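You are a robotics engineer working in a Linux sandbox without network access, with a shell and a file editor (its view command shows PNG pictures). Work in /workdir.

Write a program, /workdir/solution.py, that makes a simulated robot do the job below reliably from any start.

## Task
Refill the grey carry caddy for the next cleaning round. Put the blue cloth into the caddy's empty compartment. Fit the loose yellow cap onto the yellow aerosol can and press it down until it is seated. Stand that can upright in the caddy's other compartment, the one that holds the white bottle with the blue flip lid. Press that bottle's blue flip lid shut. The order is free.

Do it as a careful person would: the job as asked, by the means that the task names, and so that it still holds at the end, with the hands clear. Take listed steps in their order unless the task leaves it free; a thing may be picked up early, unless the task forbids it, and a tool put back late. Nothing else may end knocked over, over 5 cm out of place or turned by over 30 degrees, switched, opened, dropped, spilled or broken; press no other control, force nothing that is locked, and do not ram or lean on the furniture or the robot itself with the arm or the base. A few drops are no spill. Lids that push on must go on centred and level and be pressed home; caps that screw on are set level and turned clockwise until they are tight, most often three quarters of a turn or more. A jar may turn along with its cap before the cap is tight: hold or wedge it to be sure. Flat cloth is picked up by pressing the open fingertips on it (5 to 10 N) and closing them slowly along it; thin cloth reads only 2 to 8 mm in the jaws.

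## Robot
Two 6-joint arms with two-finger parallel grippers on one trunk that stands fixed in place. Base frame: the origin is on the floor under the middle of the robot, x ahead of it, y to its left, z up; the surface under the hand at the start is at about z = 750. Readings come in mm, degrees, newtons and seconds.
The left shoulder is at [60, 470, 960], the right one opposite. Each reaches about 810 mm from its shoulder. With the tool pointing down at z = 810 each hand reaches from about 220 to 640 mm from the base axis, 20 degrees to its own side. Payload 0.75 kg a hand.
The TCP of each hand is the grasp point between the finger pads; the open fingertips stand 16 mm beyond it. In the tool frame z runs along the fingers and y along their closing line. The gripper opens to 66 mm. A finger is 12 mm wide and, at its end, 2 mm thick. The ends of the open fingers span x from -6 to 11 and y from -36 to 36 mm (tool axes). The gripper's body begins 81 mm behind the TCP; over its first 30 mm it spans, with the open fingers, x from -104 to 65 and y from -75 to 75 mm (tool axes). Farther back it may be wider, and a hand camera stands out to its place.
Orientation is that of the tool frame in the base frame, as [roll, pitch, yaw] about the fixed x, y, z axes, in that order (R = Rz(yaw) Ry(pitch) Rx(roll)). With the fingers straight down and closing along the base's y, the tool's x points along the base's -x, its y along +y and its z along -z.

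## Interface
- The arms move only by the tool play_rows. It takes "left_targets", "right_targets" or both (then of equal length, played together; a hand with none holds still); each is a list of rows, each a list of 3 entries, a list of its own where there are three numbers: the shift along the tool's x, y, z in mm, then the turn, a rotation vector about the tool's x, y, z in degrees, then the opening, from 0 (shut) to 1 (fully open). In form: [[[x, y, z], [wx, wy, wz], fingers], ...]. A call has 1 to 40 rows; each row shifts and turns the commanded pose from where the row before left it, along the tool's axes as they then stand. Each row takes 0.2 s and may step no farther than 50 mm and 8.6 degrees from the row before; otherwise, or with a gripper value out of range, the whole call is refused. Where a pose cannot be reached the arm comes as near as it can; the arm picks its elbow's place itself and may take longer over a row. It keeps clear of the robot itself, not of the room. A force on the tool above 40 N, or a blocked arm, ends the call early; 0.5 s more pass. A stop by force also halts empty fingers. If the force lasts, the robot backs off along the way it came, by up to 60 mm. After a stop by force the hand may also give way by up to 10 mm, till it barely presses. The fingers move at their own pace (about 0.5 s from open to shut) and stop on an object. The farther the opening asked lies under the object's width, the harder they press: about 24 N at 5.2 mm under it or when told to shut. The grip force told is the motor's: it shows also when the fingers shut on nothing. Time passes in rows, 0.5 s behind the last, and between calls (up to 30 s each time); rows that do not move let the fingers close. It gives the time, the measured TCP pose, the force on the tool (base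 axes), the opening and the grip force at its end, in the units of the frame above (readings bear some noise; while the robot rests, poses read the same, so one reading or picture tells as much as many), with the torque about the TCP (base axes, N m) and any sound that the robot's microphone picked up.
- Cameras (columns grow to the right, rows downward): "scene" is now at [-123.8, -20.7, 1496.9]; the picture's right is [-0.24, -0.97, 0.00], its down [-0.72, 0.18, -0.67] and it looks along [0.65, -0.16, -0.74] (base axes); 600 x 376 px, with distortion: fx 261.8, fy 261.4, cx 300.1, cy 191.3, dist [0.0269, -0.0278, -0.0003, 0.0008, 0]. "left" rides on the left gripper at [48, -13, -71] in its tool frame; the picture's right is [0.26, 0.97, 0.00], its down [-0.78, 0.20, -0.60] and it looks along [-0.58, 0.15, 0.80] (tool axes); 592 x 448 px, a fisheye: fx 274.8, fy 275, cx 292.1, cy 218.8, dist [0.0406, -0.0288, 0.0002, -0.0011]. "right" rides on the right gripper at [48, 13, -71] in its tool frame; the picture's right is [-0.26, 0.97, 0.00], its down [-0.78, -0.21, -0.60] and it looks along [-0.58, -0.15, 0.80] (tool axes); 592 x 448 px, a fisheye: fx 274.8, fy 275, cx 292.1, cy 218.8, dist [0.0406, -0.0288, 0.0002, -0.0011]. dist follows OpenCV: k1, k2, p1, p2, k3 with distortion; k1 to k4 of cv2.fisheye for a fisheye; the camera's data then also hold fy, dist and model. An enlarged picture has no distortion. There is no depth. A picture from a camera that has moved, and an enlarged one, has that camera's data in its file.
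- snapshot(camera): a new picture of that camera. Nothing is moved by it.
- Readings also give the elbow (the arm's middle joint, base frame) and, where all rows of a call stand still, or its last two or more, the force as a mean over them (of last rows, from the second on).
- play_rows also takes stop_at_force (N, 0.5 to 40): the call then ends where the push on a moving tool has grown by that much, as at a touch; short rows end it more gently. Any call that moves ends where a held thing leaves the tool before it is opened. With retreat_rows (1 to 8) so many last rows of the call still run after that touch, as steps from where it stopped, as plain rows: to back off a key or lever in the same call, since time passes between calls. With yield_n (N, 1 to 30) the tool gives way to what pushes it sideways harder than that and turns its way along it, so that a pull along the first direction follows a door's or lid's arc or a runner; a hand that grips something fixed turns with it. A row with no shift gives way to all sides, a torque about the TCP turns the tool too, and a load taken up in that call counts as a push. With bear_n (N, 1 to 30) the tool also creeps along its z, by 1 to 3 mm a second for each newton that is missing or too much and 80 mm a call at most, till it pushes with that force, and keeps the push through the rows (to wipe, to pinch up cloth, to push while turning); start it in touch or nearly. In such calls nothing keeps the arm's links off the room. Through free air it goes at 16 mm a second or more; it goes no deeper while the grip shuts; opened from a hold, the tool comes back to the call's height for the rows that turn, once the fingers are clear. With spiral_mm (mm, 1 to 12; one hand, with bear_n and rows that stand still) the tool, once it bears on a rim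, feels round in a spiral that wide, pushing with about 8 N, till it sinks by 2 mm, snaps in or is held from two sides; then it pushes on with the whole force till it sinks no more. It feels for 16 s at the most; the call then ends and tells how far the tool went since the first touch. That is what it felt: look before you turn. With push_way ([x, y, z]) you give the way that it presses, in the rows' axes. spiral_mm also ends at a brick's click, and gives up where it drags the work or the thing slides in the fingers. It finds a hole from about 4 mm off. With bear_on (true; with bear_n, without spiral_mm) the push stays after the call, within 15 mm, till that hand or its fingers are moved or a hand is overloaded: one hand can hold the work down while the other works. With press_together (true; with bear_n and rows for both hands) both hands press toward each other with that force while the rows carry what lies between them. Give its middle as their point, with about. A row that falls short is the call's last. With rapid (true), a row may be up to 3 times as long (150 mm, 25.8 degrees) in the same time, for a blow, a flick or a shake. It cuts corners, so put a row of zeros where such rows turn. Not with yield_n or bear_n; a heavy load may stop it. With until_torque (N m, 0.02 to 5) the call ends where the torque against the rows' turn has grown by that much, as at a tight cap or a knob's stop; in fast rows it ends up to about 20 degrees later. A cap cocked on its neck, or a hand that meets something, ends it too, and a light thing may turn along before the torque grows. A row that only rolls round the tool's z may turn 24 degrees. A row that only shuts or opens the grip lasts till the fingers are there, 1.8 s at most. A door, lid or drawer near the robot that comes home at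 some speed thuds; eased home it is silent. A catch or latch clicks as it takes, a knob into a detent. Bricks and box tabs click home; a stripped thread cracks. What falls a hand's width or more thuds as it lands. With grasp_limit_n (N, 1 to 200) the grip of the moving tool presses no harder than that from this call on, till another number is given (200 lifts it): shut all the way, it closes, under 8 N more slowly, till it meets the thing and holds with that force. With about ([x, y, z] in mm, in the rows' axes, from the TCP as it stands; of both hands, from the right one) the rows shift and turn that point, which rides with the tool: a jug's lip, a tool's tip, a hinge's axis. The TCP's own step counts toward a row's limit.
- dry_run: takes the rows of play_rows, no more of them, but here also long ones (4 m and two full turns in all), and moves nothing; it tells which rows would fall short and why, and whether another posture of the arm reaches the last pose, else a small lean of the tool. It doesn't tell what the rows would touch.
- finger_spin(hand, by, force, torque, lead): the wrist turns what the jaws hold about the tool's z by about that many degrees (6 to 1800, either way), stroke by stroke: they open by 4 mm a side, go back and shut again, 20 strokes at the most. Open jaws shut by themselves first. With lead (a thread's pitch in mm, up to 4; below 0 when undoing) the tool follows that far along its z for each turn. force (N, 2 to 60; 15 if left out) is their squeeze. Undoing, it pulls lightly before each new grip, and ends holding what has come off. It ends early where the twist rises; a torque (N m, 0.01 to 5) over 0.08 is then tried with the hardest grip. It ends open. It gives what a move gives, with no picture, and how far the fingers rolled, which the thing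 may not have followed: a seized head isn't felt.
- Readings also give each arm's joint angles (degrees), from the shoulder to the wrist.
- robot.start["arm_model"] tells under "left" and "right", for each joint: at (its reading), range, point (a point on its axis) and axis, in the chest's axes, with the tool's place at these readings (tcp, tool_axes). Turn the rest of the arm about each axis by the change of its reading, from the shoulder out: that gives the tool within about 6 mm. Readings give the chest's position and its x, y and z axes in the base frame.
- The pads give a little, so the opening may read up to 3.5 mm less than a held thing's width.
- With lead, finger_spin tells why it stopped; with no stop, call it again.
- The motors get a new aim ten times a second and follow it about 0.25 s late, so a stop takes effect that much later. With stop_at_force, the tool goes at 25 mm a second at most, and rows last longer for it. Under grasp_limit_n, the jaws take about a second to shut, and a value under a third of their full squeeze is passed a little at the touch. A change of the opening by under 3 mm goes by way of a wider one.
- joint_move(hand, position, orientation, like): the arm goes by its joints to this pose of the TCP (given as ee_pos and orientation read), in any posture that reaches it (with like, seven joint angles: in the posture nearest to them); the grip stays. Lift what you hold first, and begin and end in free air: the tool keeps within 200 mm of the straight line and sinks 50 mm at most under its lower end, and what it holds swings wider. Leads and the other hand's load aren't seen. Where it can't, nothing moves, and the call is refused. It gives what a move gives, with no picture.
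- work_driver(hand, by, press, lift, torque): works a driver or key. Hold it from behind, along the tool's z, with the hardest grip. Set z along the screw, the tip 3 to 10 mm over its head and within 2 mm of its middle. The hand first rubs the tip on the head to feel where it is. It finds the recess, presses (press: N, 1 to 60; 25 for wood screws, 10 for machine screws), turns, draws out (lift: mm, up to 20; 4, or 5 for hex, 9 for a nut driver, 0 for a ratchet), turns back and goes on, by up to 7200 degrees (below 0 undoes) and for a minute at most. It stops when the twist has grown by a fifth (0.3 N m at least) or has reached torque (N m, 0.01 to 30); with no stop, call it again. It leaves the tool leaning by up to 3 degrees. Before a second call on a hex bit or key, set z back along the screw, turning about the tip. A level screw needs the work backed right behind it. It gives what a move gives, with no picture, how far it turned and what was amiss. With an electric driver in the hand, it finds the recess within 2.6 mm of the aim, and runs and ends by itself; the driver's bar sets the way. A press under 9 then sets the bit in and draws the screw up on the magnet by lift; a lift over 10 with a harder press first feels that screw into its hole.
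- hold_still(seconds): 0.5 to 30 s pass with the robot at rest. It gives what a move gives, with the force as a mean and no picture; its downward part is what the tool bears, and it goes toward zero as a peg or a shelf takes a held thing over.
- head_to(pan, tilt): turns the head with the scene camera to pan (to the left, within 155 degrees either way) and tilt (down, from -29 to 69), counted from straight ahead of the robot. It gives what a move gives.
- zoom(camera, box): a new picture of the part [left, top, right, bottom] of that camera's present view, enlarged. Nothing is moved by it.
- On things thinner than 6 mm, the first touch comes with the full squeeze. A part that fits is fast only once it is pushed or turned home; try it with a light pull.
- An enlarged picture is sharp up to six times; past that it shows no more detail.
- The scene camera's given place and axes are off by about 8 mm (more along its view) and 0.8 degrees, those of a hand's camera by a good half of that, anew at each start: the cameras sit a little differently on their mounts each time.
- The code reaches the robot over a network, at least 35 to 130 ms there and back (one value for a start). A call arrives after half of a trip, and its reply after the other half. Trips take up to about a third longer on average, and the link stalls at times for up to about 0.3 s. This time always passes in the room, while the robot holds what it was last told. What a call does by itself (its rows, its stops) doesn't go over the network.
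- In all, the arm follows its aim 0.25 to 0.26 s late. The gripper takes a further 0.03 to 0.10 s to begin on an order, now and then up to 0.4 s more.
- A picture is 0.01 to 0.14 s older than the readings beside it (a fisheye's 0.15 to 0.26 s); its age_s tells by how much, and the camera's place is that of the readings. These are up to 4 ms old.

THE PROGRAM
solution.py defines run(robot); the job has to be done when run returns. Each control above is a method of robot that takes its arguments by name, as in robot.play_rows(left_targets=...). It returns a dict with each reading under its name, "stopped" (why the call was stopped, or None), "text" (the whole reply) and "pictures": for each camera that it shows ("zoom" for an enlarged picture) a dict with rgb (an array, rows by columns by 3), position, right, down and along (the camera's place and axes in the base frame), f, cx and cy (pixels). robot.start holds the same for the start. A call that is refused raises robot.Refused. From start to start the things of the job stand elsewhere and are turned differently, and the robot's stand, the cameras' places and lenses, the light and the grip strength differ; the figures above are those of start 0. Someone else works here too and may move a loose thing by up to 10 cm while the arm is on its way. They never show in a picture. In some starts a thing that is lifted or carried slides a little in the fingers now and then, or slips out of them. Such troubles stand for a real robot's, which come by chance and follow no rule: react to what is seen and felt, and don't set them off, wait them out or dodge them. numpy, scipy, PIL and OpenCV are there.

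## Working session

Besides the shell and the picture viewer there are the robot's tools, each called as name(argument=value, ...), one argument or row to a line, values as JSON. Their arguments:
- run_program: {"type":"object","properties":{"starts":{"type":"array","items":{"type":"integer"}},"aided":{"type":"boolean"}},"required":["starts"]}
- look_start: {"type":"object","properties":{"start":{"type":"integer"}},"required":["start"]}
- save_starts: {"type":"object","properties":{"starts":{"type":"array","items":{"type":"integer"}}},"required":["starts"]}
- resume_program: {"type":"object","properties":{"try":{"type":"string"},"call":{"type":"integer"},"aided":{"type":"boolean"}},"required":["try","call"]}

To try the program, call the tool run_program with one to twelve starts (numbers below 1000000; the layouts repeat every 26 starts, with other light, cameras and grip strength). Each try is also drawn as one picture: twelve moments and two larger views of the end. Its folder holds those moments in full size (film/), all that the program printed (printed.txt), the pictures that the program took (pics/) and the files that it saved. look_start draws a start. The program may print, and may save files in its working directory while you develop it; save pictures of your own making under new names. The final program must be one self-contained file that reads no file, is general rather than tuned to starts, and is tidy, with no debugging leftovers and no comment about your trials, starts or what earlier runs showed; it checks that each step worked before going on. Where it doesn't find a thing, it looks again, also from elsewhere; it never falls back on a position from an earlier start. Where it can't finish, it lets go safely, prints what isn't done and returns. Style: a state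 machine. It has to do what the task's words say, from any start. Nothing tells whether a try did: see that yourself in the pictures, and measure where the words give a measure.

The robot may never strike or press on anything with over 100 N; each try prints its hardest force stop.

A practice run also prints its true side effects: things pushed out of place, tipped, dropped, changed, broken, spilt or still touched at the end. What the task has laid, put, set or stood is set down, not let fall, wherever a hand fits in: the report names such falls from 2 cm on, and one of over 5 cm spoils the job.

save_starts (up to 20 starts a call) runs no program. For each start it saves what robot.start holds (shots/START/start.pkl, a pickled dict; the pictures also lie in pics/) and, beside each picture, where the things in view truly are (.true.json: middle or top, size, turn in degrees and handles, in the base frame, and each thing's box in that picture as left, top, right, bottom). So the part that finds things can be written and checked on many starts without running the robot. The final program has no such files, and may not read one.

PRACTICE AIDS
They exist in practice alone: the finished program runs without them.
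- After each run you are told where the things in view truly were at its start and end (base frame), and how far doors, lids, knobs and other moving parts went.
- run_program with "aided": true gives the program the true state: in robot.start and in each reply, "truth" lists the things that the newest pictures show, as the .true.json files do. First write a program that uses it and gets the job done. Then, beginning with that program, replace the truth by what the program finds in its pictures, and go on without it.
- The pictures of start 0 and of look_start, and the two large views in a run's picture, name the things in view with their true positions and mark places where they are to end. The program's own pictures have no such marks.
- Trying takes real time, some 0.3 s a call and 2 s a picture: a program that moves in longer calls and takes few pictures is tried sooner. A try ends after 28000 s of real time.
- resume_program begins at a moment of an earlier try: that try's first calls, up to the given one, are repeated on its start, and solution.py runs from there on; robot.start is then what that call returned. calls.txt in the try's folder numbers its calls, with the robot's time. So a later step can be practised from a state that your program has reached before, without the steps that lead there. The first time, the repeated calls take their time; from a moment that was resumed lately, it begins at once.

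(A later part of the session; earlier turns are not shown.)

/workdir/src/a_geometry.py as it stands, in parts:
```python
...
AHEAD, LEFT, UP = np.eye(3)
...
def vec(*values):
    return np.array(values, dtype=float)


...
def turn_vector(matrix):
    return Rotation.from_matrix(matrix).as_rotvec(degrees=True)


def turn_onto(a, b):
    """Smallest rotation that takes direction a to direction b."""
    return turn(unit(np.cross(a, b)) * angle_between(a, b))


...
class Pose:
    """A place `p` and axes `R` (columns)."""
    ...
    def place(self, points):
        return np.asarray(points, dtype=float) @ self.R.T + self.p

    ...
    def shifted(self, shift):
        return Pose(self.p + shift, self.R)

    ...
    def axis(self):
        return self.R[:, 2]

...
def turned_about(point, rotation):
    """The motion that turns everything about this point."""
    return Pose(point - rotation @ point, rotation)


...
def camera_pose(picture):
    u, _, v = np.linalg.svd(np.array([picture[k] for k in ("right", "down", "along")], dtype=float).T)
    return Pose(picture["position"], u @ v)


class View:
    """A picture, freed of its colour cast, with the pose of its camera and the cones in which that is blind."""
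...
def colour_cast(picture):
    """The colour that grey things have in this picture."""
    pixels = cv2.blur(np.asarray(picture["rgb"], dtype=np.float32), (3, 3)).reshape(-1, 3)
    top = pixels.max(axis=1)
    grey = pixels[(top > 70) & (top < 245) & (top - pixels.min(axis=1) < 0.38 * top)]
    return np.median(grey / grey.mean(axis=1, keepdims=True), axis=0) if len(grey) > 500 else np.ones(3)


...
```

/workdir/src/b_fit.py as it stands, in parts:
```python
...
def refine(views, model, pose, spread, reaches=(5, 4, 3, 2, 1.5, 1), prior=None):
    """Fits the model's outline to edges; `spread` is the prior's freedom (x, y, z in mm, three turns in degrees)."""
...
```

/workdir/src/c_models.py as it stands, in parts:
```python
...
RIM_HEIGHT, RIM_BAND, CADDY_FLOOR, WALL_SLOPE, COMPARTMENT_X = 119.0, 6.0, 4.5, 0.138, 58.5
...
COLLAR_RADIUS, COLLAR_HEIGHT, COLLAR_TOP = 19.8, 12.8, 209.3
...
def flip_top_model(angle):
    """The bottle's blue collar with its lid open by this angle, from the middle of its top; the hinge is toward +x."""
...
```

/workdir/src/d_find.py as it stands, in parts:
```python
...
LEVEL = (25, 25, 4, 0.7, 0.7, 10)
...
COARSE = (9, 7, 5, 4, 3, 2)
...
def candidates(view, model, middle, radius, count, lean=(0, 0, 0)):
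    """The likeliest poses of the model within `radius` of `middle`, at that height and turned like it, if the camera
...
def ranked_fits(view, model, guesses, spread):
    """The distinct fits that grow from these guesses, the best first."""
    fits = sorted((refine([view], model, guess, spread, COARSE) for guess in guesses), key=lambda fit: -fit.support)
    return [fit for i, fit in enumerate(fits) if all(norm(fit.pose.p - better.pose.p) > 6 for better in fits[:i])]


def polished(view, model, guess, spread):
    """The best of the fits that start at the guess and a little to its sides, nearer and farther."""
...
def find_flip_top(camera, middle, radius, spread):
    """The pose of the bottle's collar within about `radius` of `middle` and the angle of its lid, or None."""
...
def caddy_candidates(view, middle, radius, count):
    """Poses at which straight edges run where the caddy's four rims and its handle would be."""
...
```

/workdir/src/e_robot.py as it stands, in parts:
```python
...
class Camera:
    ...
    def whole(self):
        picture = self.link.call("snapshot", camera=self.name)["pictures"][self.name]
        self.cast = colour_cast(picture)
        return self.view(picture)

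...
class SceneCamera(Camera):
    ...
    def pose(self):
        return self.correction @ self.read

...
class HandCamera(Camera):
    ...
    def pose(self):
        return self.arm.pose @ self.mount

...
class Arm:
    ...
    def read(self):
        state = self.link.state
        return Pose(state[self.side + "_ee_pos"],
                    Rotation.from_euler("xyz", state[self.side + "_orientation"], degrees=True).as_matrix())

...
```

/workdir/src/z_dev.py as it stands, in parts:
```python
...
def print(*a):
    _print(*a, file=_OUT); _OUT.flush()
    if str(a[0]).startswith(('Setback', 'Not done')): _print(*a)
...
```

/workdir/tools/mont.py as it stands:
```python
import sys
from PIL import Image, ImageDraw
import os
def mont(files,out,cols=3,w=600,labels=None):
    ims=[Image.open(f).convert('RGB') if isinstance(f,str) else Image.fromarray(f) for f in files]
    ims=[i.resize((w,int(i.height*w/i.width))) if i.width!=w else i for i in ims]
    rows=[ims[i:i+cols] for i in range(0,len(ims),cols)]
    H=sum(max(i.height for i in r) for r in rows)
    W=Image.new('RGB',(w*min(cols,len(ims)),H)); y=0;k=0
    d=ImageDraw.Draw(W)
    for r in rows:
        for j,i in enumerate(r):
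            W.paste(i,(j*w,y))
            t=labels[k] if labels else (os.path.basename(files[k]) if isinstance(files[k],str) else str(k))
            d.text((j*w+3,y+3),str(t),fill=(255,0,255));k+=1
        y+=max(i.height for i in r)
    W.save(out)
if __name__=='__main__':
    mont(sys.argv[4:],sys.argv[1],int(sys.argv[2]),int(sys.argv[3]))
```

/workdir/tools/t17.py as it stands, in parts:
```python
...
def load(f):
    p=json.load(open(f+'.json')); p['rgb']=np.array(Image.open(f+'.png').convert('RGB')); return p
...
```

View /workdir/view/a.png

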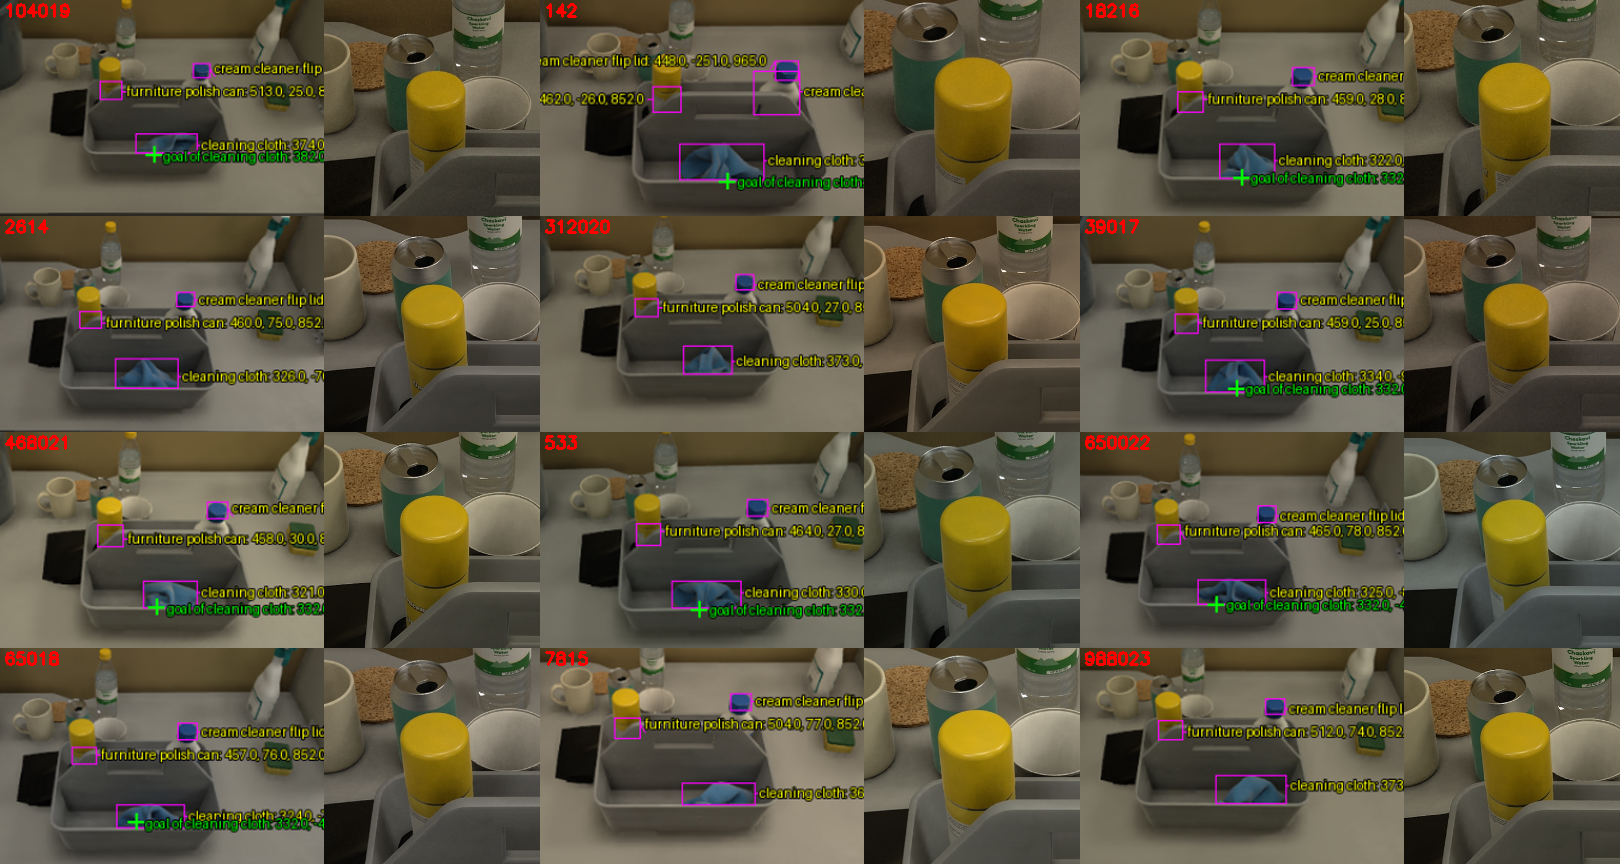

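run_program(
  starts=[284,1065,4711,9973,31337,57721,123457,271828,314159,424243,707107,866025],
)

```text
start 284: the program ran to its end; ended at 235 s after 171 calls; force stops 0; side effects: none; picture: runs/038_start284/film.png
truly, at the start (base frame, mm): cleaning cloth middle [370.0, -502.0, 753.0], its own corners [[232.0, -382.0, 753.0], [249.0, -638.0, 753.0], [507.0, -622.0, 754.0], [490.0, -365.0, 755.0]], 100% lying open; caddy top [381.0, -140.0, 755.0], turned -90.0 degrees; furniture polish can middle [248.0, 105.0, 847.0], turned 25.0 degrees; cream cleaner flip lid middle [532.0, -251.0, 977.0], turned to 120.0 degrees (shut 0.0, open 150.0); cream cleaner middle [498.0, -250.0, 857.0], turned -90.0 degrees; carry caddy middle [440.0, -140.0, 856.0], turned -90.0 degrees
truly, at the end (base frame, mm): cleaning cloth middle [366.0, -144.0, 785.0], its own corners [[340.0, -210.0, 757.0], [400.0, -206.0, 758.0], [379.0, -157.0, 757.0], [320.0, -52.0, 842.0]], 20% lying open; caddy top [380.0, -140.0, 754.0], turned -89.0 degrees; furniture polish can middle [503.0, -25.0, 852.0], turned 43.0 degrees; cream cleaner flip lid middle [497.0, -250.0, 964.0], turned to -0.0 degrees (shut 0.0, open 150.0)
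truly, parts that move: cream cleaner flip lid turns from 0 (shut) to 150 (open) degrees: 120 at the start, -0 to 120 on the way, -0 at the end; spray bottle trigger turns from 0 (shut) to 20 (open) degrees: -0 at the start, -0 to -0 on the way, -0 at the end

start 1065: the program ran to its end; ended at 219 s after 173 calls; force stops 0; side effects: none; picture: runs/038_start1065/film.png
truly, at the start (base frame, mm): cleaning cloth middle [320.0, -502.0, 753.0], its own corners [[183.0, -382.0, 753.0], [200.0, -638.0, 753.0], [457.0, -622.0, 754.0], [440.0, -365.0, 755.0]], 100% lying open; caddy top [331.0, -140.0, 755.0], turned -90.0 degrees; furniture polish can middle [231.0, 268.0, 847.0], turned -179.0 degrees; caddy top [448.0, -139.0, 755.0], turned -90.0 degrees; cream cleaner flip lid middle [482.0, -251.0, 977.0], turned to 120.0 degrees (shut 0.0, open 150.0); cream cleaner middle [448.0, -250.0, 857.0], turned -90.0 degrees; carry caddy middle [390.0, -140.0, 856.0], turned -90.0 degrees
truly, at the end (base frame, mm): cleaning cloth middle [322.0, -141.0, 789.0], its own corners [[313.0, -131.0, 758.0], [349.0, -147.0, 757.0], [337.0, -94.0, 760.0], [324.0, -66.0, 760.0]], 22% lying open; caddy top [331.0, -140.0, 755.0], turned -90.0 degrees; furniture polish can middle [461.0, -26.0, 853.0], turned -169.0 degrees; cream cleaner flip lid middle [448.0, -251.0, 965.0], turned to -0.0 degrees (shut 0.0, open 150.0); cream cleaner middle [448.0, -250.0, 857.0], turned -90.0 degrees
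truly, parts that move: cream cleaner flip lid turns from 0 (shut) to 150 (open) degrees: 120 at the start, -0 to 120 on the way, -0 at the end; spray bottle trigger turns from 0 (shut) to 20 (open) degrees: -0 at the start, -0 to -0 on the way, -0 at the end

start 4711: the program ran to its end; ended at 230 s after 166 calls; force stops 0; side effects: none; picture: runs/038_start4711/film.png
truly, at the start (base frame, mm): cleaning cloth middle [320.0, -452.0, 753.0], its own corners [[183.0, -332.0, 753.0], [200.0, -588.0, 753.0], [457.0, -572.0, 754.0], [440.0, -315.0, 755.0]], 100% lying open; caddy top [331.0, -90.0, 755.0], turned -90.0 degrees; furniture polish can middle [265.0, 304.0, 847.0], turned 174.0 degrees; cream cleaner flip lid middle [482.0, -201.0, 977.0], turned to 120.0 degrees (shut 0.0, open 150.0); carry caddy middle [390.0, -90.0, 856.0], turned -90.0 degrees; cream cleaner middle [448.0, -200.0, 857.0], turned -90.0 degrees; lid middle [370.0, 270.0, 776.0], turned -90.0 degrees
truly, at the end (base frame, mm): cleaning cloth middle [322.0, -105.0, 787.0], its own corners [[310.0, -169.0, 757.0], [331.0, -182.0, 765.0], [375.0, -83.0, 759.0], [295.0, -78.0, 757.0]], 22% lying open; caddy top [332.0, -90.0, 754.0], turned -90.0 degrees; furniture polish can middle [463.0, 27.0, 852.0], turned 178.0 degrees; cream cleaner flip lid middle [448.0, -201.0, 964.0], turned to -0.0 degrees (shut 0.0, open 150.0)
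truly, parts that move: cream cleaner flip lid turns from 0 (shut) to 150 (open) degrees: 120 at the start, -0 to 120 on the way, -0 at the end; spray bottle trigger turns from 0 (shut) to 20 (open) degrees: -0 at the start, -0 to -0 on the way, -0 at the end

start 9973: the program ran to its end; ended at 214 s after 162 calls; force stops 0; side effects: none; picture: runs/038_start9973/film.png
truly, at the start (base frame, mm): cleaning cloth middle [370.0, -402.0, 753.0], its own corners [[233.0, -282.0, 753.0], [250.0, -538.0, 753.0], [507.0, -522.0, 754.0], [490.0, -265.0, 755.0]], 100% lying open; caddy top [381.0, -40.0, 755.0], turned -90.0 degrees; furniture polish can middle [227.0, 172.0, 847.0], turned 98.0 degrees; cream cleaner flip lid middle [532.0, -151.0, 977.0], turned to 120.0 degrees (shut 0.0, open 150.0); cream cleaner middle [498.0, -150.0, 857.0], turned -90.0 degrees; carry caddy middle [440.0, -40.0, 856.0], turned -90.0 degrees
truly, at the end (base frame, mm): cleaning cloth middle [365.0, -103.0, 790.0], its own corners [[352.0, -169.0, 757.0], [383.0, -163.0, 757.0], [392.0, -94.0, 757.0], [320.0, -45.0, 869.0]], 19% lying open; furniture polish can middle [508.0, 78.0, 853.0], turned 108.0 degrees; cream cleaner flip lid middle [498.0, -151.0, 965.0], turned to -0.0 degrees (shut 0.0, open 150.0)
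truly, parts that move: cream cleaner flip lid turns from 0 (shut) to 150 (open) degrees: 120 at the start, -0 to 120 on the way, -0 at the end; spray bottle trigger turns from 0 (shut) to 20 (open) degrees: -0 at the start, -0 to -0 on the way, -0 at the end

start 31337: the program ran to its end; ended at 245 s after 176 calls; force stops 0; side effects: none; picture: runs/038_start31337/film.png
truly, at the start (base frame, mm): cleaning cloth middle [320.0, -452.0, 753.0], its own corners [[183.0, -332.0, 753.0], [200.0, -588.0, 753.0], [457.0, -572.0, 754.0], [440.0, -315.0, 755.0]], 100% lying open; caddy top [331.0, -90.0, 755.0], turned -90.0 degrees; furniture polish can middle [282.0, 311.0, 847.0], turned 121.0 degrees; cream cleaner flip lid middle [482.0, -201.0, 977.0], turned to 120.0 degrees (shut 0.0, open 150.0); carry caddy middle [390.0, -90.0, 856.0], turned -90.0 degrees; cream cleaner middle [448.0, -200.0, 857.0], turned -90.0 degrees; lid middle [370.0, 270.0, 776.0], turned -90.0 degrees
truly, at the end (base frame, mm): cleaning cloth middle [326.0, -94.0, 782.0], its own corners [[298.0, -159.0, 757.0], [364.0, -164.0, 758.0], [365.0, -56.0, 757.0], [283.0, -74.0, 761.0]], 23% lying open; caddy top [332.0, -90.0, 754.0], turned -90.0 degrees; furniture polish can middle [463.0, 27.0, 852.0], turned 126.0 degrees; caddy top [449.0, -90.0, 754.0], turned -90.0 degrees; cream cleaner flip lid middle [448.0, -201.0, 964.0], turned to -0.0 degrees (shut 0.0, open 150.0)
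truly, parts that move: cream cleaner flip lid turns from 0 (shut) to 150 (open) degrees: 120 at the start, -0 to 120 on the way, -0 at the end; spray bottle trigger turns from 0 (shut) to 20 (open) degrees: -0 at the start, -0 to -0 on the way, -0 at the end
Setback in shut_lid: the bottle's flip top is not where it was seen.
Setback in shut_lid: the bottle's flip top is not where it was seen.

start 57721: the program ran to its end; ended at 213 s after 167 calls; force stops 0; side effects: none; picture: runs/038_start57721/film.png
truly, at the start (base frame, mm): cleaning cloth middle [320.0, -502.0, 753.0], its own corners [[182.0, -382.0, 753.0], [199.0, -638.0, 753.0], [457.0, -622.0, 754.0], [440.0, -365.0, 755.0]], 100% lying open; caddy top [331.0, -140.0, 755.0], turned -90.0 degrees; furniture polish can middle [338.0, 102.0, 847.0], turned 39.0 degrees; caddy top [448.0, -140.0, 755.0], turned -90.0 degrees; cream cleaner flip lid middle [482.0, -251.0, 977.0], turned to 120.0 degrees (shut 0.0, open 150.0); cream cleaner middle [448.0, -250.0, 857.0], turned -90.0 degrees; carry caddy middle [390.0, -140.0, 856.0], turned -90.0 degrees
truly, at the end (base frame, mm): cleaning cloth middle [322.0, -145.0, 793.0], its own corners [[303.0, -168.0, 757.0], [360.0, -169.0, 758.0], [361.0, -190.0, 758.0], [281.0, -124.0, 761.0]], 17% lying open; caddy top [332.0, -140.0, 754.0], turned -90.0 degrees; furniture polish can middle [462.0, -23.0, 852.0], turned 29.0 degrees; cream cleaner flip lid middle [448.0, -251.0, 964.0], turned to -0.0 degrees (shut 0.0, open 150.0); cream cleaner middle [448.0, -251.0, 857.0], turned -90.0 degrees
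truly, parts that move: cream cleaner flip lid turns from 0 (shut) to 150 (open) degrees: 120 at the start, -0 to 120 on the way, -0 at the end; spray bottle trigger turns from 0 (shut) to 20 (open) degrees: -0 at the start, -0 to -0 on the way, -0 at the end

start 123457: the program ran to its end; ended at 228 s after 165 calls; force stops 0; side effects: none; picture: runs/038_start123457/film.png
truly, at the start (base frame, mm): cleaning cloth middle [370.0, -502.0, 753.0], its own corners [[233.0, -382.0, 753.0], [250.0, -638.0, 753.0], [507.0, -622.0, 754.0], [490.0, -365.0, 755.0]], 100% lying open; caddy top [381.0, -140.0, 755.0], turned -90.0 degrees; furniture polish can middle [251.0, 243.0, 847.0], turned -81.0 degrees; cream cleaner flip lid middle [532.0, -251.0, 977.0], turned to 120.0 degrees (shut 0.0, open 150.0); cream cleaner middle [498.0, -250.0, 857.0], turned -90.0 degrees; carry caddy middle [440.0, -140.0, 856.0], turned -90.0 degrees
truly, at the end (base frame, mm): cleaning cloth middle [380.0, -137.0, 785.0], its own corners [[340.0, -203.0, 757.0], [411.0, -198.0, 757.0], [431.0, -94.0, 759.0], [330.0, -126.0, 761.0]], 21% lying open; caddy top [382.0, -140.0, 755.0], turned -90.0 degrees; furniture polish can middle [505.0, -25.0, 853.0], turned -64.0 degrees; cream cleaner flip lid middle [498.0, -251.0, 965.0], turned to -0.0 degrees (shut 0.0, open 150.0)
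truly, parts that move: cream cleaner flip lid turns from 0 (shut) to 150 (open) degrees: 120 at the start, -0 to 120 on the way, -0 at the end; spray bottle trigger turns from 0 (shut) to 20 (open) degrees: -0 at the start, -0 to -0 on the way, -0 at the end

start 271828: the program ran to its end; ended at 226 s after 168 calls; force stops 0; side effects: none; picture: runs/038_start271828/film.png
truly, at the start (base frame, mm): cleaning cloth middle [370.0, -502.0, 753.0], its own corners [[233.0, -382.0, 753.0], [250.0, -638.0, 753.0], [507.0, -622.0, 754.0], [490.0, -365.0, 755.0]], 100% lying open; caddy top [381.0, -140.0, 755.0], turned -90.0 degrees; furniture polish can middle [248.0, 105.0, 847.0], turned 25.0 degrees; cream cleaner flip lid middle [532.0, -251.0, 977.0], turned to 120.0 degrees (shut 0.0, open 150.0); cream cleaner middle [498.0, -250.0, 857.0], turned -90.0 degrees; carry caddy middle [440.0, -140.0, 856.0], turned -90.0 degrees
truly, at the end (base frame, mm): cleaning cloth middle [373.0, -145.0, 790.0], its own corners [[346.0, -186.0, 757.0], [418.0, -205.0, 758.0], [400.0, -155.0, 757.0], [370.0, -65.0, 761.0]], 19% lying open; caddy top [382.0, -140.0, 755.0], turned -90.0 degrees; furniture polish can middle [510.0, -26.0, 852.0], turned 40.0 degrees; cream cleaner flip lid middle [498.0, -251.0, 965.0], turned to -0.0 degrees (shut 0.0, open 150.0)
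truly, parts that move: cream cleaner flip lid turns from 0 (shut) to 150 (open) degrees: 120 at the start, -0 to 120 on the way, -0 at the end; spray bottle trigger turns from 0 (shut) to 20 (open) degrees: -0 at the start, -0 to -0 on the way, -0 at the end

start 314159: the program ran to its end; ended at 221 s after 172 calls; force stops 0; side effects: none; picture: runs/038_start314159/film.png
truly, at the start (base frame, mm): cleaning cloth middle [320.0, -502.0, 753.0], its own corners [[182.0, -382.0, 753.0], [199.0, -638.0, 753.0], [457.0, -622.0, 754.0], [440.0, -365.0, 755.0]], 100% lying open; caddy top [331.0, -140.0, 755.0], turned -90.0 degrees; furniture polish can middle [338.0, 102.0, 847.0], turned 39.0 degrees; caddy top [448.0, -140.0, 755.0], turned -90.0 degrees; cream cleaner flip lid middle [482.0, -251.0, 977.0], turned to 120.0 degrees (shut 0.0, open 150.0); cream cleaner middle [448.0, -250.0, 857.0], turned -90.0 degrees; carry caddy middle [390.0, -140.0, 856.0], turned -90.0 degrees
truly, at the end (base frame, mm): cleaning cloth middle [331.0, -148.0, 783.0], its own corners [[292.0, -224.0, 769.0], [364.0, -210.0, 758.0], [380.0, -122.0, 767.0], [283.0, -124.0, 760.0]], 22% lying open; caddy top [330.0, -140.0, 755.0], turned -90.0 degrees; furniture polish can middle [454.0, -24.0, 852.0], turned 30.0 degrees; cream cleaner flip lid middle [447.0, -251.0, 965.0], turned to -0.0 degrees (shut 0.0, open 150.0); cream cleaner middle [448.0, -251.0, 857.0], turned -90.0 degrees
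truly, parts that move: cream cleaner flip lid turns from 0 (shut) to 150 (open) degrees: 120 at the start, -0 to 120 on the way, -0 at the end; spray bottle trigger turns from 0 (shut) to 20 (open) degrees: -0 at the start, -0 to -0 on the way, -0 at the end

start 424243: the program ran to its end; ended at 232 s after 171 calls; force stops 0; side effects: none; picture: runs/038_start424243/film.png
truly, at the start (base frame, mm): cleaning cloth middle [320.0, -502.0, 753.0], its own corners [[183.0, -382.0, 753.0], [200.0, -638.0, 753.0], [457.0, -622.0, 754.0], [440.0, -365.0, 755.0]], 100% lying open; caddy top [331.0, -140.0, 755.0], turned -90.0 degrees; furniture polish can middle [338.0, 102.0, 847.0], turned 39.0 degrees; caddy top [448.0, -139.0, 755.0], turned -90.0 degrees; cream cleaner flip lid middle [482.0, -251.0, 977.0], turned to 120.0 degrees (shut 0.0, open 150.0); cream cleaner middle [448.0, -250.0, 857.0], turned -90.0 degrees; carry caddy middle [390.0, -140.0, 856.0], turned -90.0 degrees
truly, at the end (base frame, mm): cleaning cloth middle [325.0, -136.0, 788.0], its own corners [[328.0, -201.0, 760.0], [382.0, -154.0, 757.0], [348.0, -179.0, 757.0], [344.0, -68.0, 761.0]], 23% lying open; caddy top [332.0, -140.0, 755.0], turned -90.0 degrees; furniture polish can middle [459.0, -23.0, 852.0], turned 31.0 degrees; cream cleaner flip lid middle [448.0, -251.0, 965.0], turned to -0.0 degrees (shut 0.0, open 150.0); cream cleaner middle [448.0, -251.0, 857.0], turned -90.0 degrees
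truly, parts that move: cream cleaner flip lid turns from 0 (shut) to 150 (open) degrees: 120 at the start, -0 to 120 on the way, -0 at the end; spray bottle trigger turns from 0 (shut) to 20 (open) degrees: -0 at the start, -0 to -0 on the way, -0 at the end

start 707107: the program ran to its end; ended at 219 s after 165 calls; force stops 0; side effects: none; picture: runs/038_start707107/film.png
truly, at the start (base frame, mm): cleaning cloth middle [370.0, -452.0, 753.0], its own corners [[233.0, -332.0, 753.0], [250.0, -588.0, 753.0], [507.0, -572.0, 754.0], [490.0, -315.0, 755.0]], 100% lying open; caddy top [381.0, -90.0, 755.0], turned -90.0 degrees; furniture polish can middle [260.0, 129.0, 847.0], turned -20.0 degrees; cream cleaner flip lid middle [532.0, -201.0, 977.0], turned to 120.0 degrees (shut 0.0, open 150.0); cream cleaner middle [498.0, -200.0, 857.0], turned -90.0 degrees; carry caddy middle [440.0, -90.0, 856.0], turned -90.0 degrees; lid middle [420.0, 270.0, 776.0], turned -90.0 degrees
truly, at the end (base frame, mm): cleaning cloth middle [383.0, -114.0, 785.0], its own corners [[362.0, -145.0, 757.0], [426.0, -107.0, 759.0], [430.0, -126.0, 763.0], [383.0, -50.0, 761.0]], 20% lying open; furniture polish can middle [507.0, 27.0, 852.0], turned -19.0 degrees; cream cleaner flip lid middle [498.0, -201.0, 965.0], turned to -0.0 degrees (shut 0.0, open 150.0)
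truly, parts that move: cream cleaner flip lid turns from 0 (shut) to 150 (open) degrees: 120 at the start, -0 to 120 on the way, -0 at the end; spray bottle trigger turns from 0 (shut) to 20 (open) degrees: -0 at the start, -0 to -0 on the way, -0 at the end

start 866025: the program ran to its end; ended at 236 s after 168 calls; force stops 0; side effects: none; picture: runs/038_start866025/film.png
truly, at the start (base frame, mm): cleaning cloth middle [320.0, -452.0, 753.0], its own corners [[183.0, -332.0, 753.0], [200.0, -588.0, 753.0], [457.0, -572.0, 754.0], [440.0, -315.0, 755.0]], 100% lying open; caddy top [331.0, -90.0, 755.0], turned -90.0 degrees; furniture polish can middle [254.0, 321.0, 847.0], turned 113.0 degrees; cream cleaner flip lid middle [482.0, -201.0, 977.0], turned to 120.0 degrees (shut 0.0, open 150.0); carry caddy middle [390.0, -90.0, 856.0], turned -90.0 degrees; cream cleaner middle [448.0, -200.0, 857.0], turned -90.0 degrees; lid middle [370.0, 270.0, 776.0], turned -90.0 degrees; spare bin bag middle [508.0, 125.0, 761.0]
truly, at the end (base frame, mm): cleaning cloth middle [321.0, -98.0, 785.0], its own corners [[300.0, -144.0, 758.0], [337.0, -176.0, 758.0], [382.0, -44.0, 758.0], [334.0, -35.0, 757.0]], 22% lying open; caddy top [332.0, -90.0, 755.0], turned -90.0 degrees; furniture polish can middle [460.0, 22.0, 852.0], turned 110.0 degrees; cream cleaner flip lid middle [448.0, -201.0, 965.0], turned to -0.0 degrees (shut 0.0, open 150.0)
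truly, parts that move: cream cleaner flip lid turns from 0 (shut) to 150 (open) degrees: 120 at the start, -0 to 120 on the way, -0 at the end; spray bottle trigger turns from 0 (shut) to 20 (open) degrees: -0 at the start, -0 to -0 on the way, -0 at the end
```

```bash
cd /workdir && md5sum solution.py bak/final_037.py runs/038_start284/solution.py && python3 - <<'E'
import glob,cv2,numpy as np,os
tiles=[]
for d in sorted(glob.glob('runs/038_*')):
    f=cv2.imread(d+'/film.png')[600:,:640]
    a=cv2.resize(f[90:270,220:490],(324,216),interpolation=cv2.INTER_CUBIC)
    z=cv2.imread(sorted(glob.glob(d+'/pics/*_zoom.png'))[-1]); h,w=z.shape[:2]
    s=min(h,w); z=cv2.resize(z[(h-s)//2:(h+s)//2,(w-s)//2:(w+s)//2],(216,216))
    t=np.hstack([a,z]); cv2.putText(t,d.split('start')[1],(4,16),0,.55,(0,0,255),2); tiles.append(t)
cv2.imwrite('view/a.png',np.vstack([np.hstack(tiles[i:i+3]) for i in range(0,12,3)]))
E
head -48 runs/038_start31337/calls.txt | tr '\n' ';'; echo; ls runs/038_start31337/pics/*.png | head -50 | xargs -n1 basename | tr '\n' ' '
```

```text
6ae9c5d4fbe4ca509898c897d17aba90  solution.py
6ae9c5d4fbe4ca509898c897d17aba90  bak/final_037.py
6ae9c5d4fbe4ca509898c897d17aba90  runs/038_start284/solution.py
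1 3.8 s play_rows;2 7.8 s play_rows;3 9.1 s head_to;4 9.2 s snapshot;5 9.9 s zoom;6 10.4 s zoom;7 10.8 s zoom;8 14.2 s play_rows;9 14.2 s snapshot;10 14.3 s zoom;11 14.7 s zoom;12 15.1 s zoom;13 18.6 s play_rows;14 18.7 s zoom;15 19.3 s zoom;16 19.6 s zoom;17 22.9 s play_rows;18 23.0 s zoom;19 23.3 s zoom;20 26.8 s play_rows;21 26.9 s zoom;22 27.4 s zoom;23 27.7 s zoom;24 31.1 s play_rows;25 31.2 s zoom;26 31.5 s zoom;27 33.6 s play_rows;28 33.6 s zoom;29 34.0 s zoom;30 35.6 s play_rows;31 37.6 s play_rows;32 39.4 s play_rows;33 43.6 s play_rows;34 44.5 s play_rows;35 45.5 s play_rows;36 46.5 s play_rows;37 48.1 s play_rows;38 49.3 s play_rows;39 52.9 s play_rows;40 53.0 s zoom;41 53.4 s zoom;42 53.8 s zoom;43 54.1 s zoom;44 58.1 s play_rows;45 61.1 s play_rows;46 62.1 s play_rows;47 62.2 s zoom;48 64.4 s play_rows;
000_left.png 000_right.png 000_scene.png 005_scene.png 006_zoom.png 007_zoom.png 008_zoom.png 010_right.png 012_zoom.png 013_zoom.png 014_zoom.png 016_zoom.png 017_zoom.png 019_zoom.png 021_zoom.png 022_zoom.png 025_zoom.png 026_zoom.png 027_zoom.png 029_zoom.png 030_zoom.png 033_zoom.png 034_zoom.png 048_zoom.png 049_zoom.png 050_zoom.png 051_zoom.png 056_zoom.png 066_zoom.png 077_zoom.png 078_zoom.png 079_zoom.png 080_zoom.png 081_zoom.png 082_zoom.png 083_zoom.png 084_zoom.png 085_zoom.png 086_zoom.png 087_zoom.png 088_zoom.png 089_zoom.png 090_zoom.png 092_zoom.png 095_left.png 096_zoom.png 097_zoom.png 098_zoom.png 100_zoom.png 101_zoom.png 
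```

View /workdir/view/a.png

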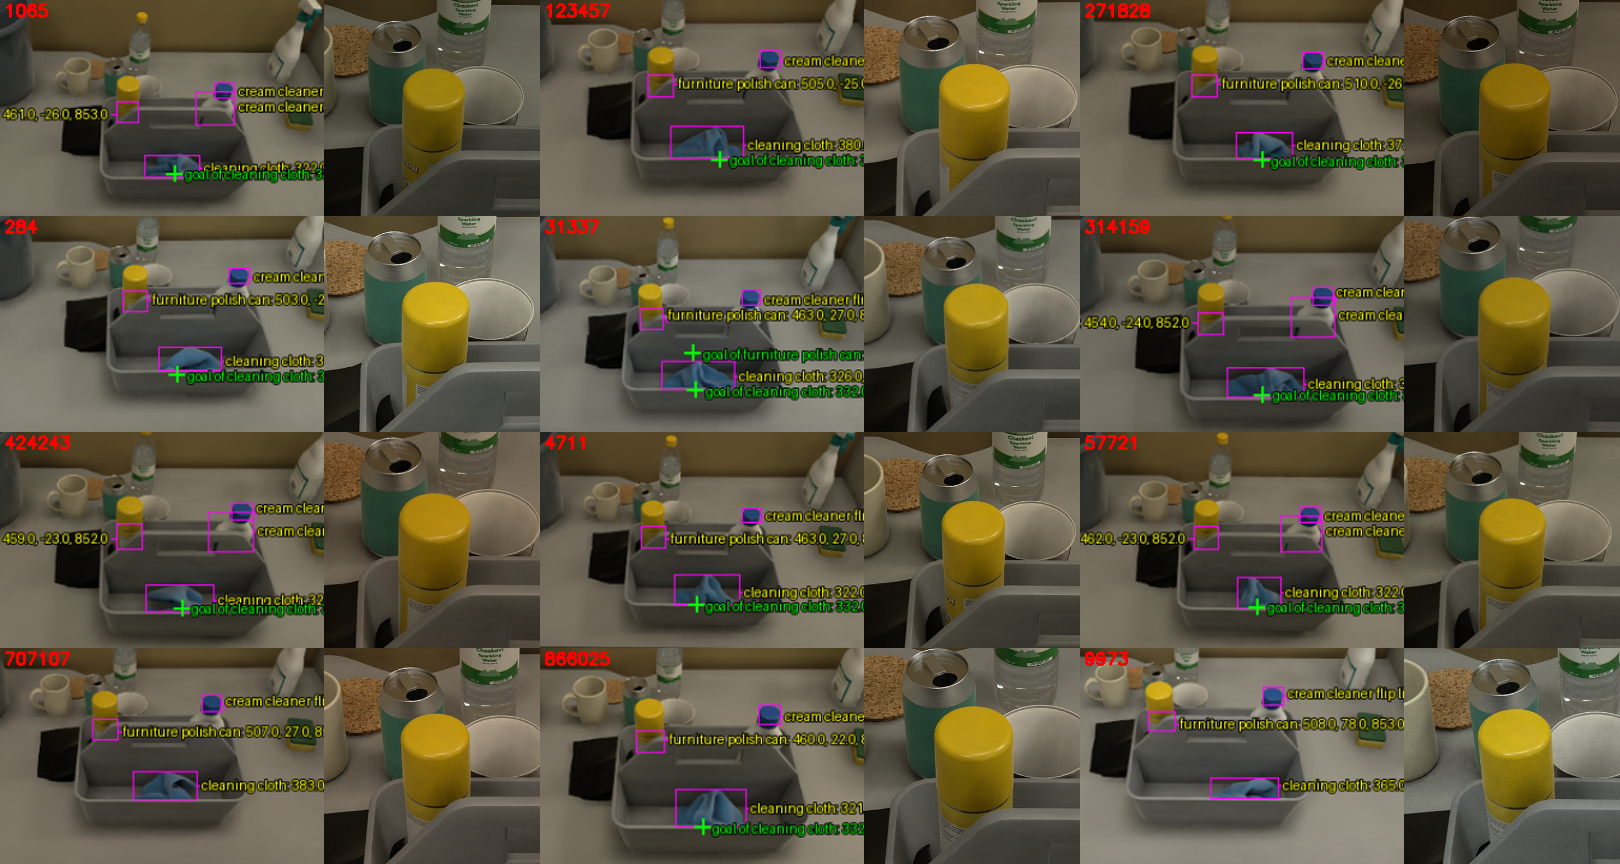

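```bash
cd /workdir && python3 - <<'E'
import cv2,numpy as np
d='runs/038_start31337/pics/'
T=[]
for n in ('008','013','014','021','022','029','030','034'):
    z=cv2.imread(d+n+'_zoom.png'); z=cv2.resize(z,(360,272)); cv2.putText(z,n,(4,16),0,.55,(0,0,255),2); T.append(z)
cv2.imwrite('view/b.png',np.vstack([np.hstack(T[:4]),np.hstack(T[4:])]))
E
cat runs/038_start31337/pics/014_zoom.json | head -c 700; echo; sed -n 1,40p tools/dev.py
```

```text
{"position": [408.5, -323.2, 1123.2], "right": [0.2663, 0.7222, 0.6383], "down": [0.8714, -0.4634, 0.1609], "along": [0.4121, 0.5134, -0.7528], "f": 783.8, "cx": 387.2, "cy": 549.0, "age_s": 0.195}
import pickle,sys,json,glob,time
sys.path.insert(0,'/workdir/tools')
from mont import mont
for f in sorted(glob.glob('/workdir/src/[a-y]_*.py')): exec(compile(open(f).read(),f,'exec'))
np.set_printoptions(suppress=True,linewidth=200,precision=2)
def draw(view,items,gain=1.3,reach=1.5):
    im=np.ascontiguousarray(np.clip(view.rgb*gain,0,255).astype(np.uint8))
    im[view.usable==0]=im[view.usable==0]//2+np.array([40,0,0],np.uint8)
    for model,pose in items:
        eye=pose.local(view.pose.p); o=Outline(eye,model(eye))
        off,st,seen,px=find_edges(view,pose,o,reach)
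        for (u,v),a,s,k,p in zip(view.project(pose.place(o.points)),off,st,seen,px):
            ok=abs(a)<max(.7,1.6*p) and s>.096
            if abs(u)<5000 and abs(v)<5000: cv2.circle(im,(int(u*16),int(v*16)),24,(0,255,0) if ok and k else (255,0,0) if k else (0,100,255),-1,cv2.LINE_AA,4)
    return im
def search(view,model,pose,radius,step,width):
    g=level_grid(radius,step); s=outline_scores(view,model,pose,g,width); return pose.shifted(g[np.argmax(s)]),s.max()
def toolpose(r,h): return Pose(r[h+'_ee_pos'],Rotation.from_euler('xyz',r[h+'_orientation'],degrees=True).as_matrix())
def bundle(groups,shape,sig,reaches=(4,3,2,1.5,1,1),psig=(20,20,20,5,5,5),verbose=True):
    """groups: list of dict(views, pose (world->group frame, fitted), items(shape)->[(model,localpose)])"""
    names=list(shape); th=np.array([shape[k] for k in names],float); th0=th.copy(); S=np.array([sig[k] for k in names])
    G=len(groups); n=len(th)
    for reach in reaches:
        J=[];O=[];W=[];N=[]
        for gi,g in enumerate(groups):
            for v in g['views']:
                for k,(model,lp) in enumerate(g['items'](dict(zip(names,th)),v)):
                    pose=g['pose']@lp; eye=pose.local(v.pose.p); o=Outline(eye,model(eye))
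                    off,st,seen,px=find_edges(v,pose,o,reach)
                    P=pose.place(o.points); A=o.across@pose.R.T
                    j=np.zeros((len(P),n+6*G)); j[:,n+6*gi:n+6*gi+6]=np.hstack([A,np.radians(np.cross(P-g['pose'].p,A))])
                    for a in range(n):
                        for d in (1e-3,-1e-3):
                            t2=th.copy(); t2[a]+=d
                            m2,lp2=g['items'](dict(zip(names,t2)),v)[k]; p2=g['pose']@lp2; o2=Outline(p2.local(v.pose.p),m2(p2.local(v.pose.p)))
                            if len(o2.points)==len(P): j[:,a]=np.sum((p2.place(o2.points)-P)*A,1)/d; break
                    J.append(j);O.append(off);W.append(np.clip(st/.12-.3,0,1)*seen);N.append(np.maximum(.8*px,.1))
        J,O,W,N=map(np.concatenate,(J,O,W,N))
        K=np.r_[1/S**2,np.tile(1/np.array(psig)**2,G)]; dr=np.r_[th-th0,np.zeros(6*G)]; mv=np.zeros(n+6*G)
        for wd in (1.2,.9,.7,.5,.5):
```

View /workdir/view/b.png

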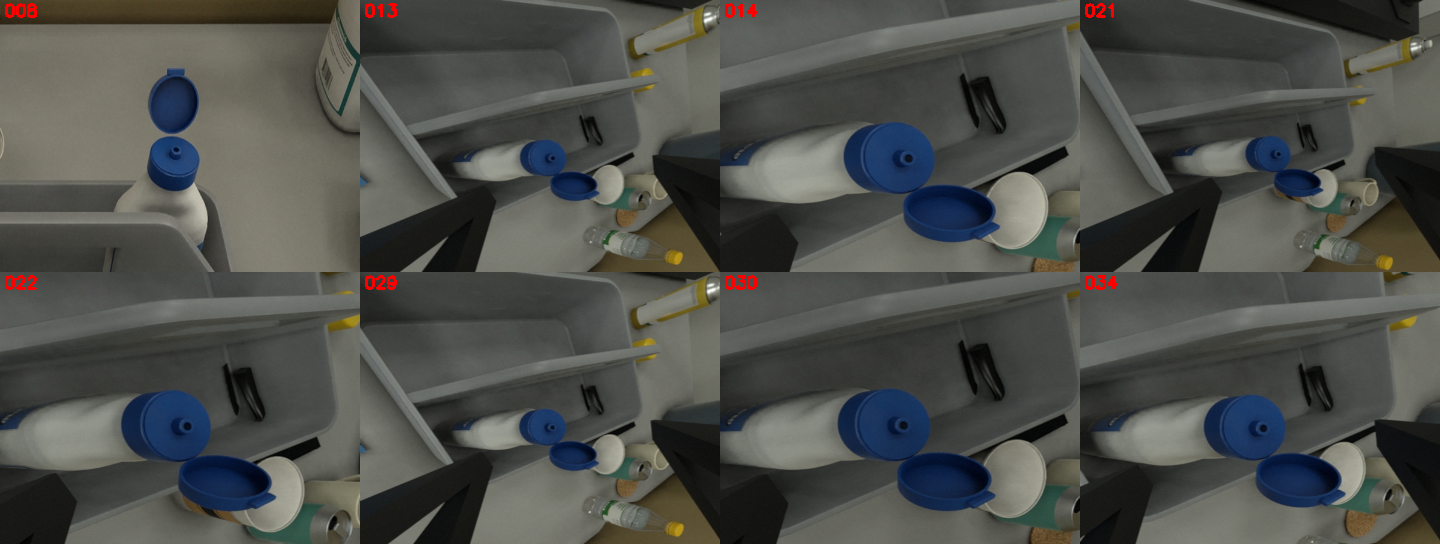

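```bash
cd /workdir && cat > /tmp/rep.py <<'E'
exec(open('/workdir/tools/dev.py').read())
d='/workdir/runs/038_start31337/pics/'
def pic(n):
    f=glob.glob(d+n+'_*.json')[0]; p=json.load(open(f)); p['rgb']=cv2.imread(f[:-5]+'.png')[...,::-1]; return p
class Cam:
    def __init__(s,names,cast,fix=Pose((0,0,0))): s.n=list(names); s.cast=cast; s.fix=fix
    def close(s,pts): p=pic(s.n.pop(0)); return View(p,s.cast,s.fix@camera_pose(p))
cs=colour_cast(pic('005')); whole=View(pic('005'),cs)
rough=ranked_fits(whole,caddy_model,caddy_candidates(whole,vec(400,-50,750),200,6),(25,25,8,.7,.7,4))[0]
cad=polished(View(pic('006'),cs),caddy_model,rough.pose,(25,25,12,1,1,4)).pose
eye=whole.pose; fix=turned_about(eye.p,turn_onto(cad.axis,UP)); fix=fix.shifted(eye.axis*(750-fix.place(cad.p)[2])/eye.axis[2]); cad=fix@cad
print('caddy',cad.p,cad.yaw)
cr=colour_cast(pic('010'))
_r=refine
for sc,hd in ((('007','008'),('013','014')),(('017','019'),('021','022')),(('026','027'),('029','030'))):
    mid=Pose(cad.place((COMPARTMENT_X,-60,COLLAR_TOP)),cad.R)
    top,ang=find_flip_top(Cam(sc,cs,fix),mid,100,LEVEL)
    v=Cam(sc[1:],cs,fix).close(0)
    print('scene',top.p,'yaw %.1f'%top.yaw,'angle',ang,{a:round(refine([v],flip_top_model(a),top,LEVEL,COARSE+(1.5,1)).support,2) for a in (100,120,140)})
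    for a in (100,120,140):
        c=Cam(hd,cr); w=c.close(0); cl=c.close(0); m=flip_top_model(a); sp=(25,25,12,3,3,8)
        r=ranked_fits(w,m,candidates(w,m,top,50,8),sp)[0]; f=polished(cl,m,r.pose,sp)
        print('   hand angle',a,'rough %.2f close %.2f'%(r.support,f.support),f.pose.p,turn_vector(f.pose.R))
E
python3 /tmp/rep.py; echo; grep -h -A1 -E "== shut_lid" runs/03[56]_*/log.txt >/dev/null; for d in runs/022_* runs/026_* runs/035_* runs/036_*; do awk '/-> shut_lid/{a=$NF} /== shut_lid/{s=1} s&&/close (flip|model)/{for(i=1;i<=NF;i++) if($i=="sup"){printf "%s/%s ",a,$(i+1); exit}}' $d/log.txt; done
```

```text
caddy [386.48 -95.64 750.  ] 0.2466572694613526
scene [ 447.7  -206.49  957.76] yaw -0.9 angle 140 {100: np.float64(0.59), 120: np.float64(0.68), 140: np.float64(0.58)}
   hand angle 100 rough 0.63 close 0.56 [ 440.47 -208.66  941.05] [ 0.01  0.32 -7.94]
   hand angle 120 rough 0.80 close 0.89 [ 440.45 -209.63  943.4 ] [-3.18  1.87  2.28]
   hand angle 140 rough 0.64 close 0.53 [ 440.42 -208.42  940.71] [-0.3  -0.56  9.6 ]
scene [ 447.94 -206.61  957.52] yaw -0.6 angle 140 {100: np.float64(0.55), 120: np.float64(0.52), 140: np.float64(0.59)}
   hand angle 100 rough 0.58 close 0.55 [ 440.01 -208.52  942.86] [-3.03  0.7  -2.69]
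   hand angle 120 rough 0.83 close 0.90 [ 440.13 -208.8   943.38] [-3.57  2.05  2.28]
   hand angle 140 rough 0.59 close 0.52 [ 439.16 -204.52  937.02] [ 0.05 -3.99  6.73]
scene [ 448.39 -206.76  957.28] yaw 0.1 angle 120 {100: np.float64(0.54), 120: np.float64(0.63), 140: np.float64(0.61)}
   hand angle 100 rough 0.55 close 0.56 [ 440.73 -209.51  942.8 ] [-2.55  0.67 -2.58]
   hand angle 120 rough 0.82 close 0.89 [ 440.78 -209.82  943.48] [-3.27  1.83  2.23]
   hand angle 140 rough 0.63 close 0.60 [ 440.08 -206.97  938.18] [ 0.21 -4.79  6.35]

120/0.88 120/0.83 120/0.88 120/0.90 120/0.83 120/0.87 120/0.89 120/0.91 120/0.87 120/0.86 120/0.87 120/0.86 120/0.89 120/0.90 120/0.86 120/0.86 120/0.83 120/0.86 120/0.86 120/0.88 120/0.90 120/0.88 120/0.82 120/0.89 120/0.88 120/0.86 120/0.82 120/0.85 120/0.91 120/0.88 120/0.82 140/0.59 120/0.91 120/0.87 120/0.86 120/0.90 120/0.86 120/0.89 120/0.89 120/0.90 120/0.87 120/0.86 120/0.83 120/0.88 120/0.86 120/0.88 120/0.86 120/0.83 
```

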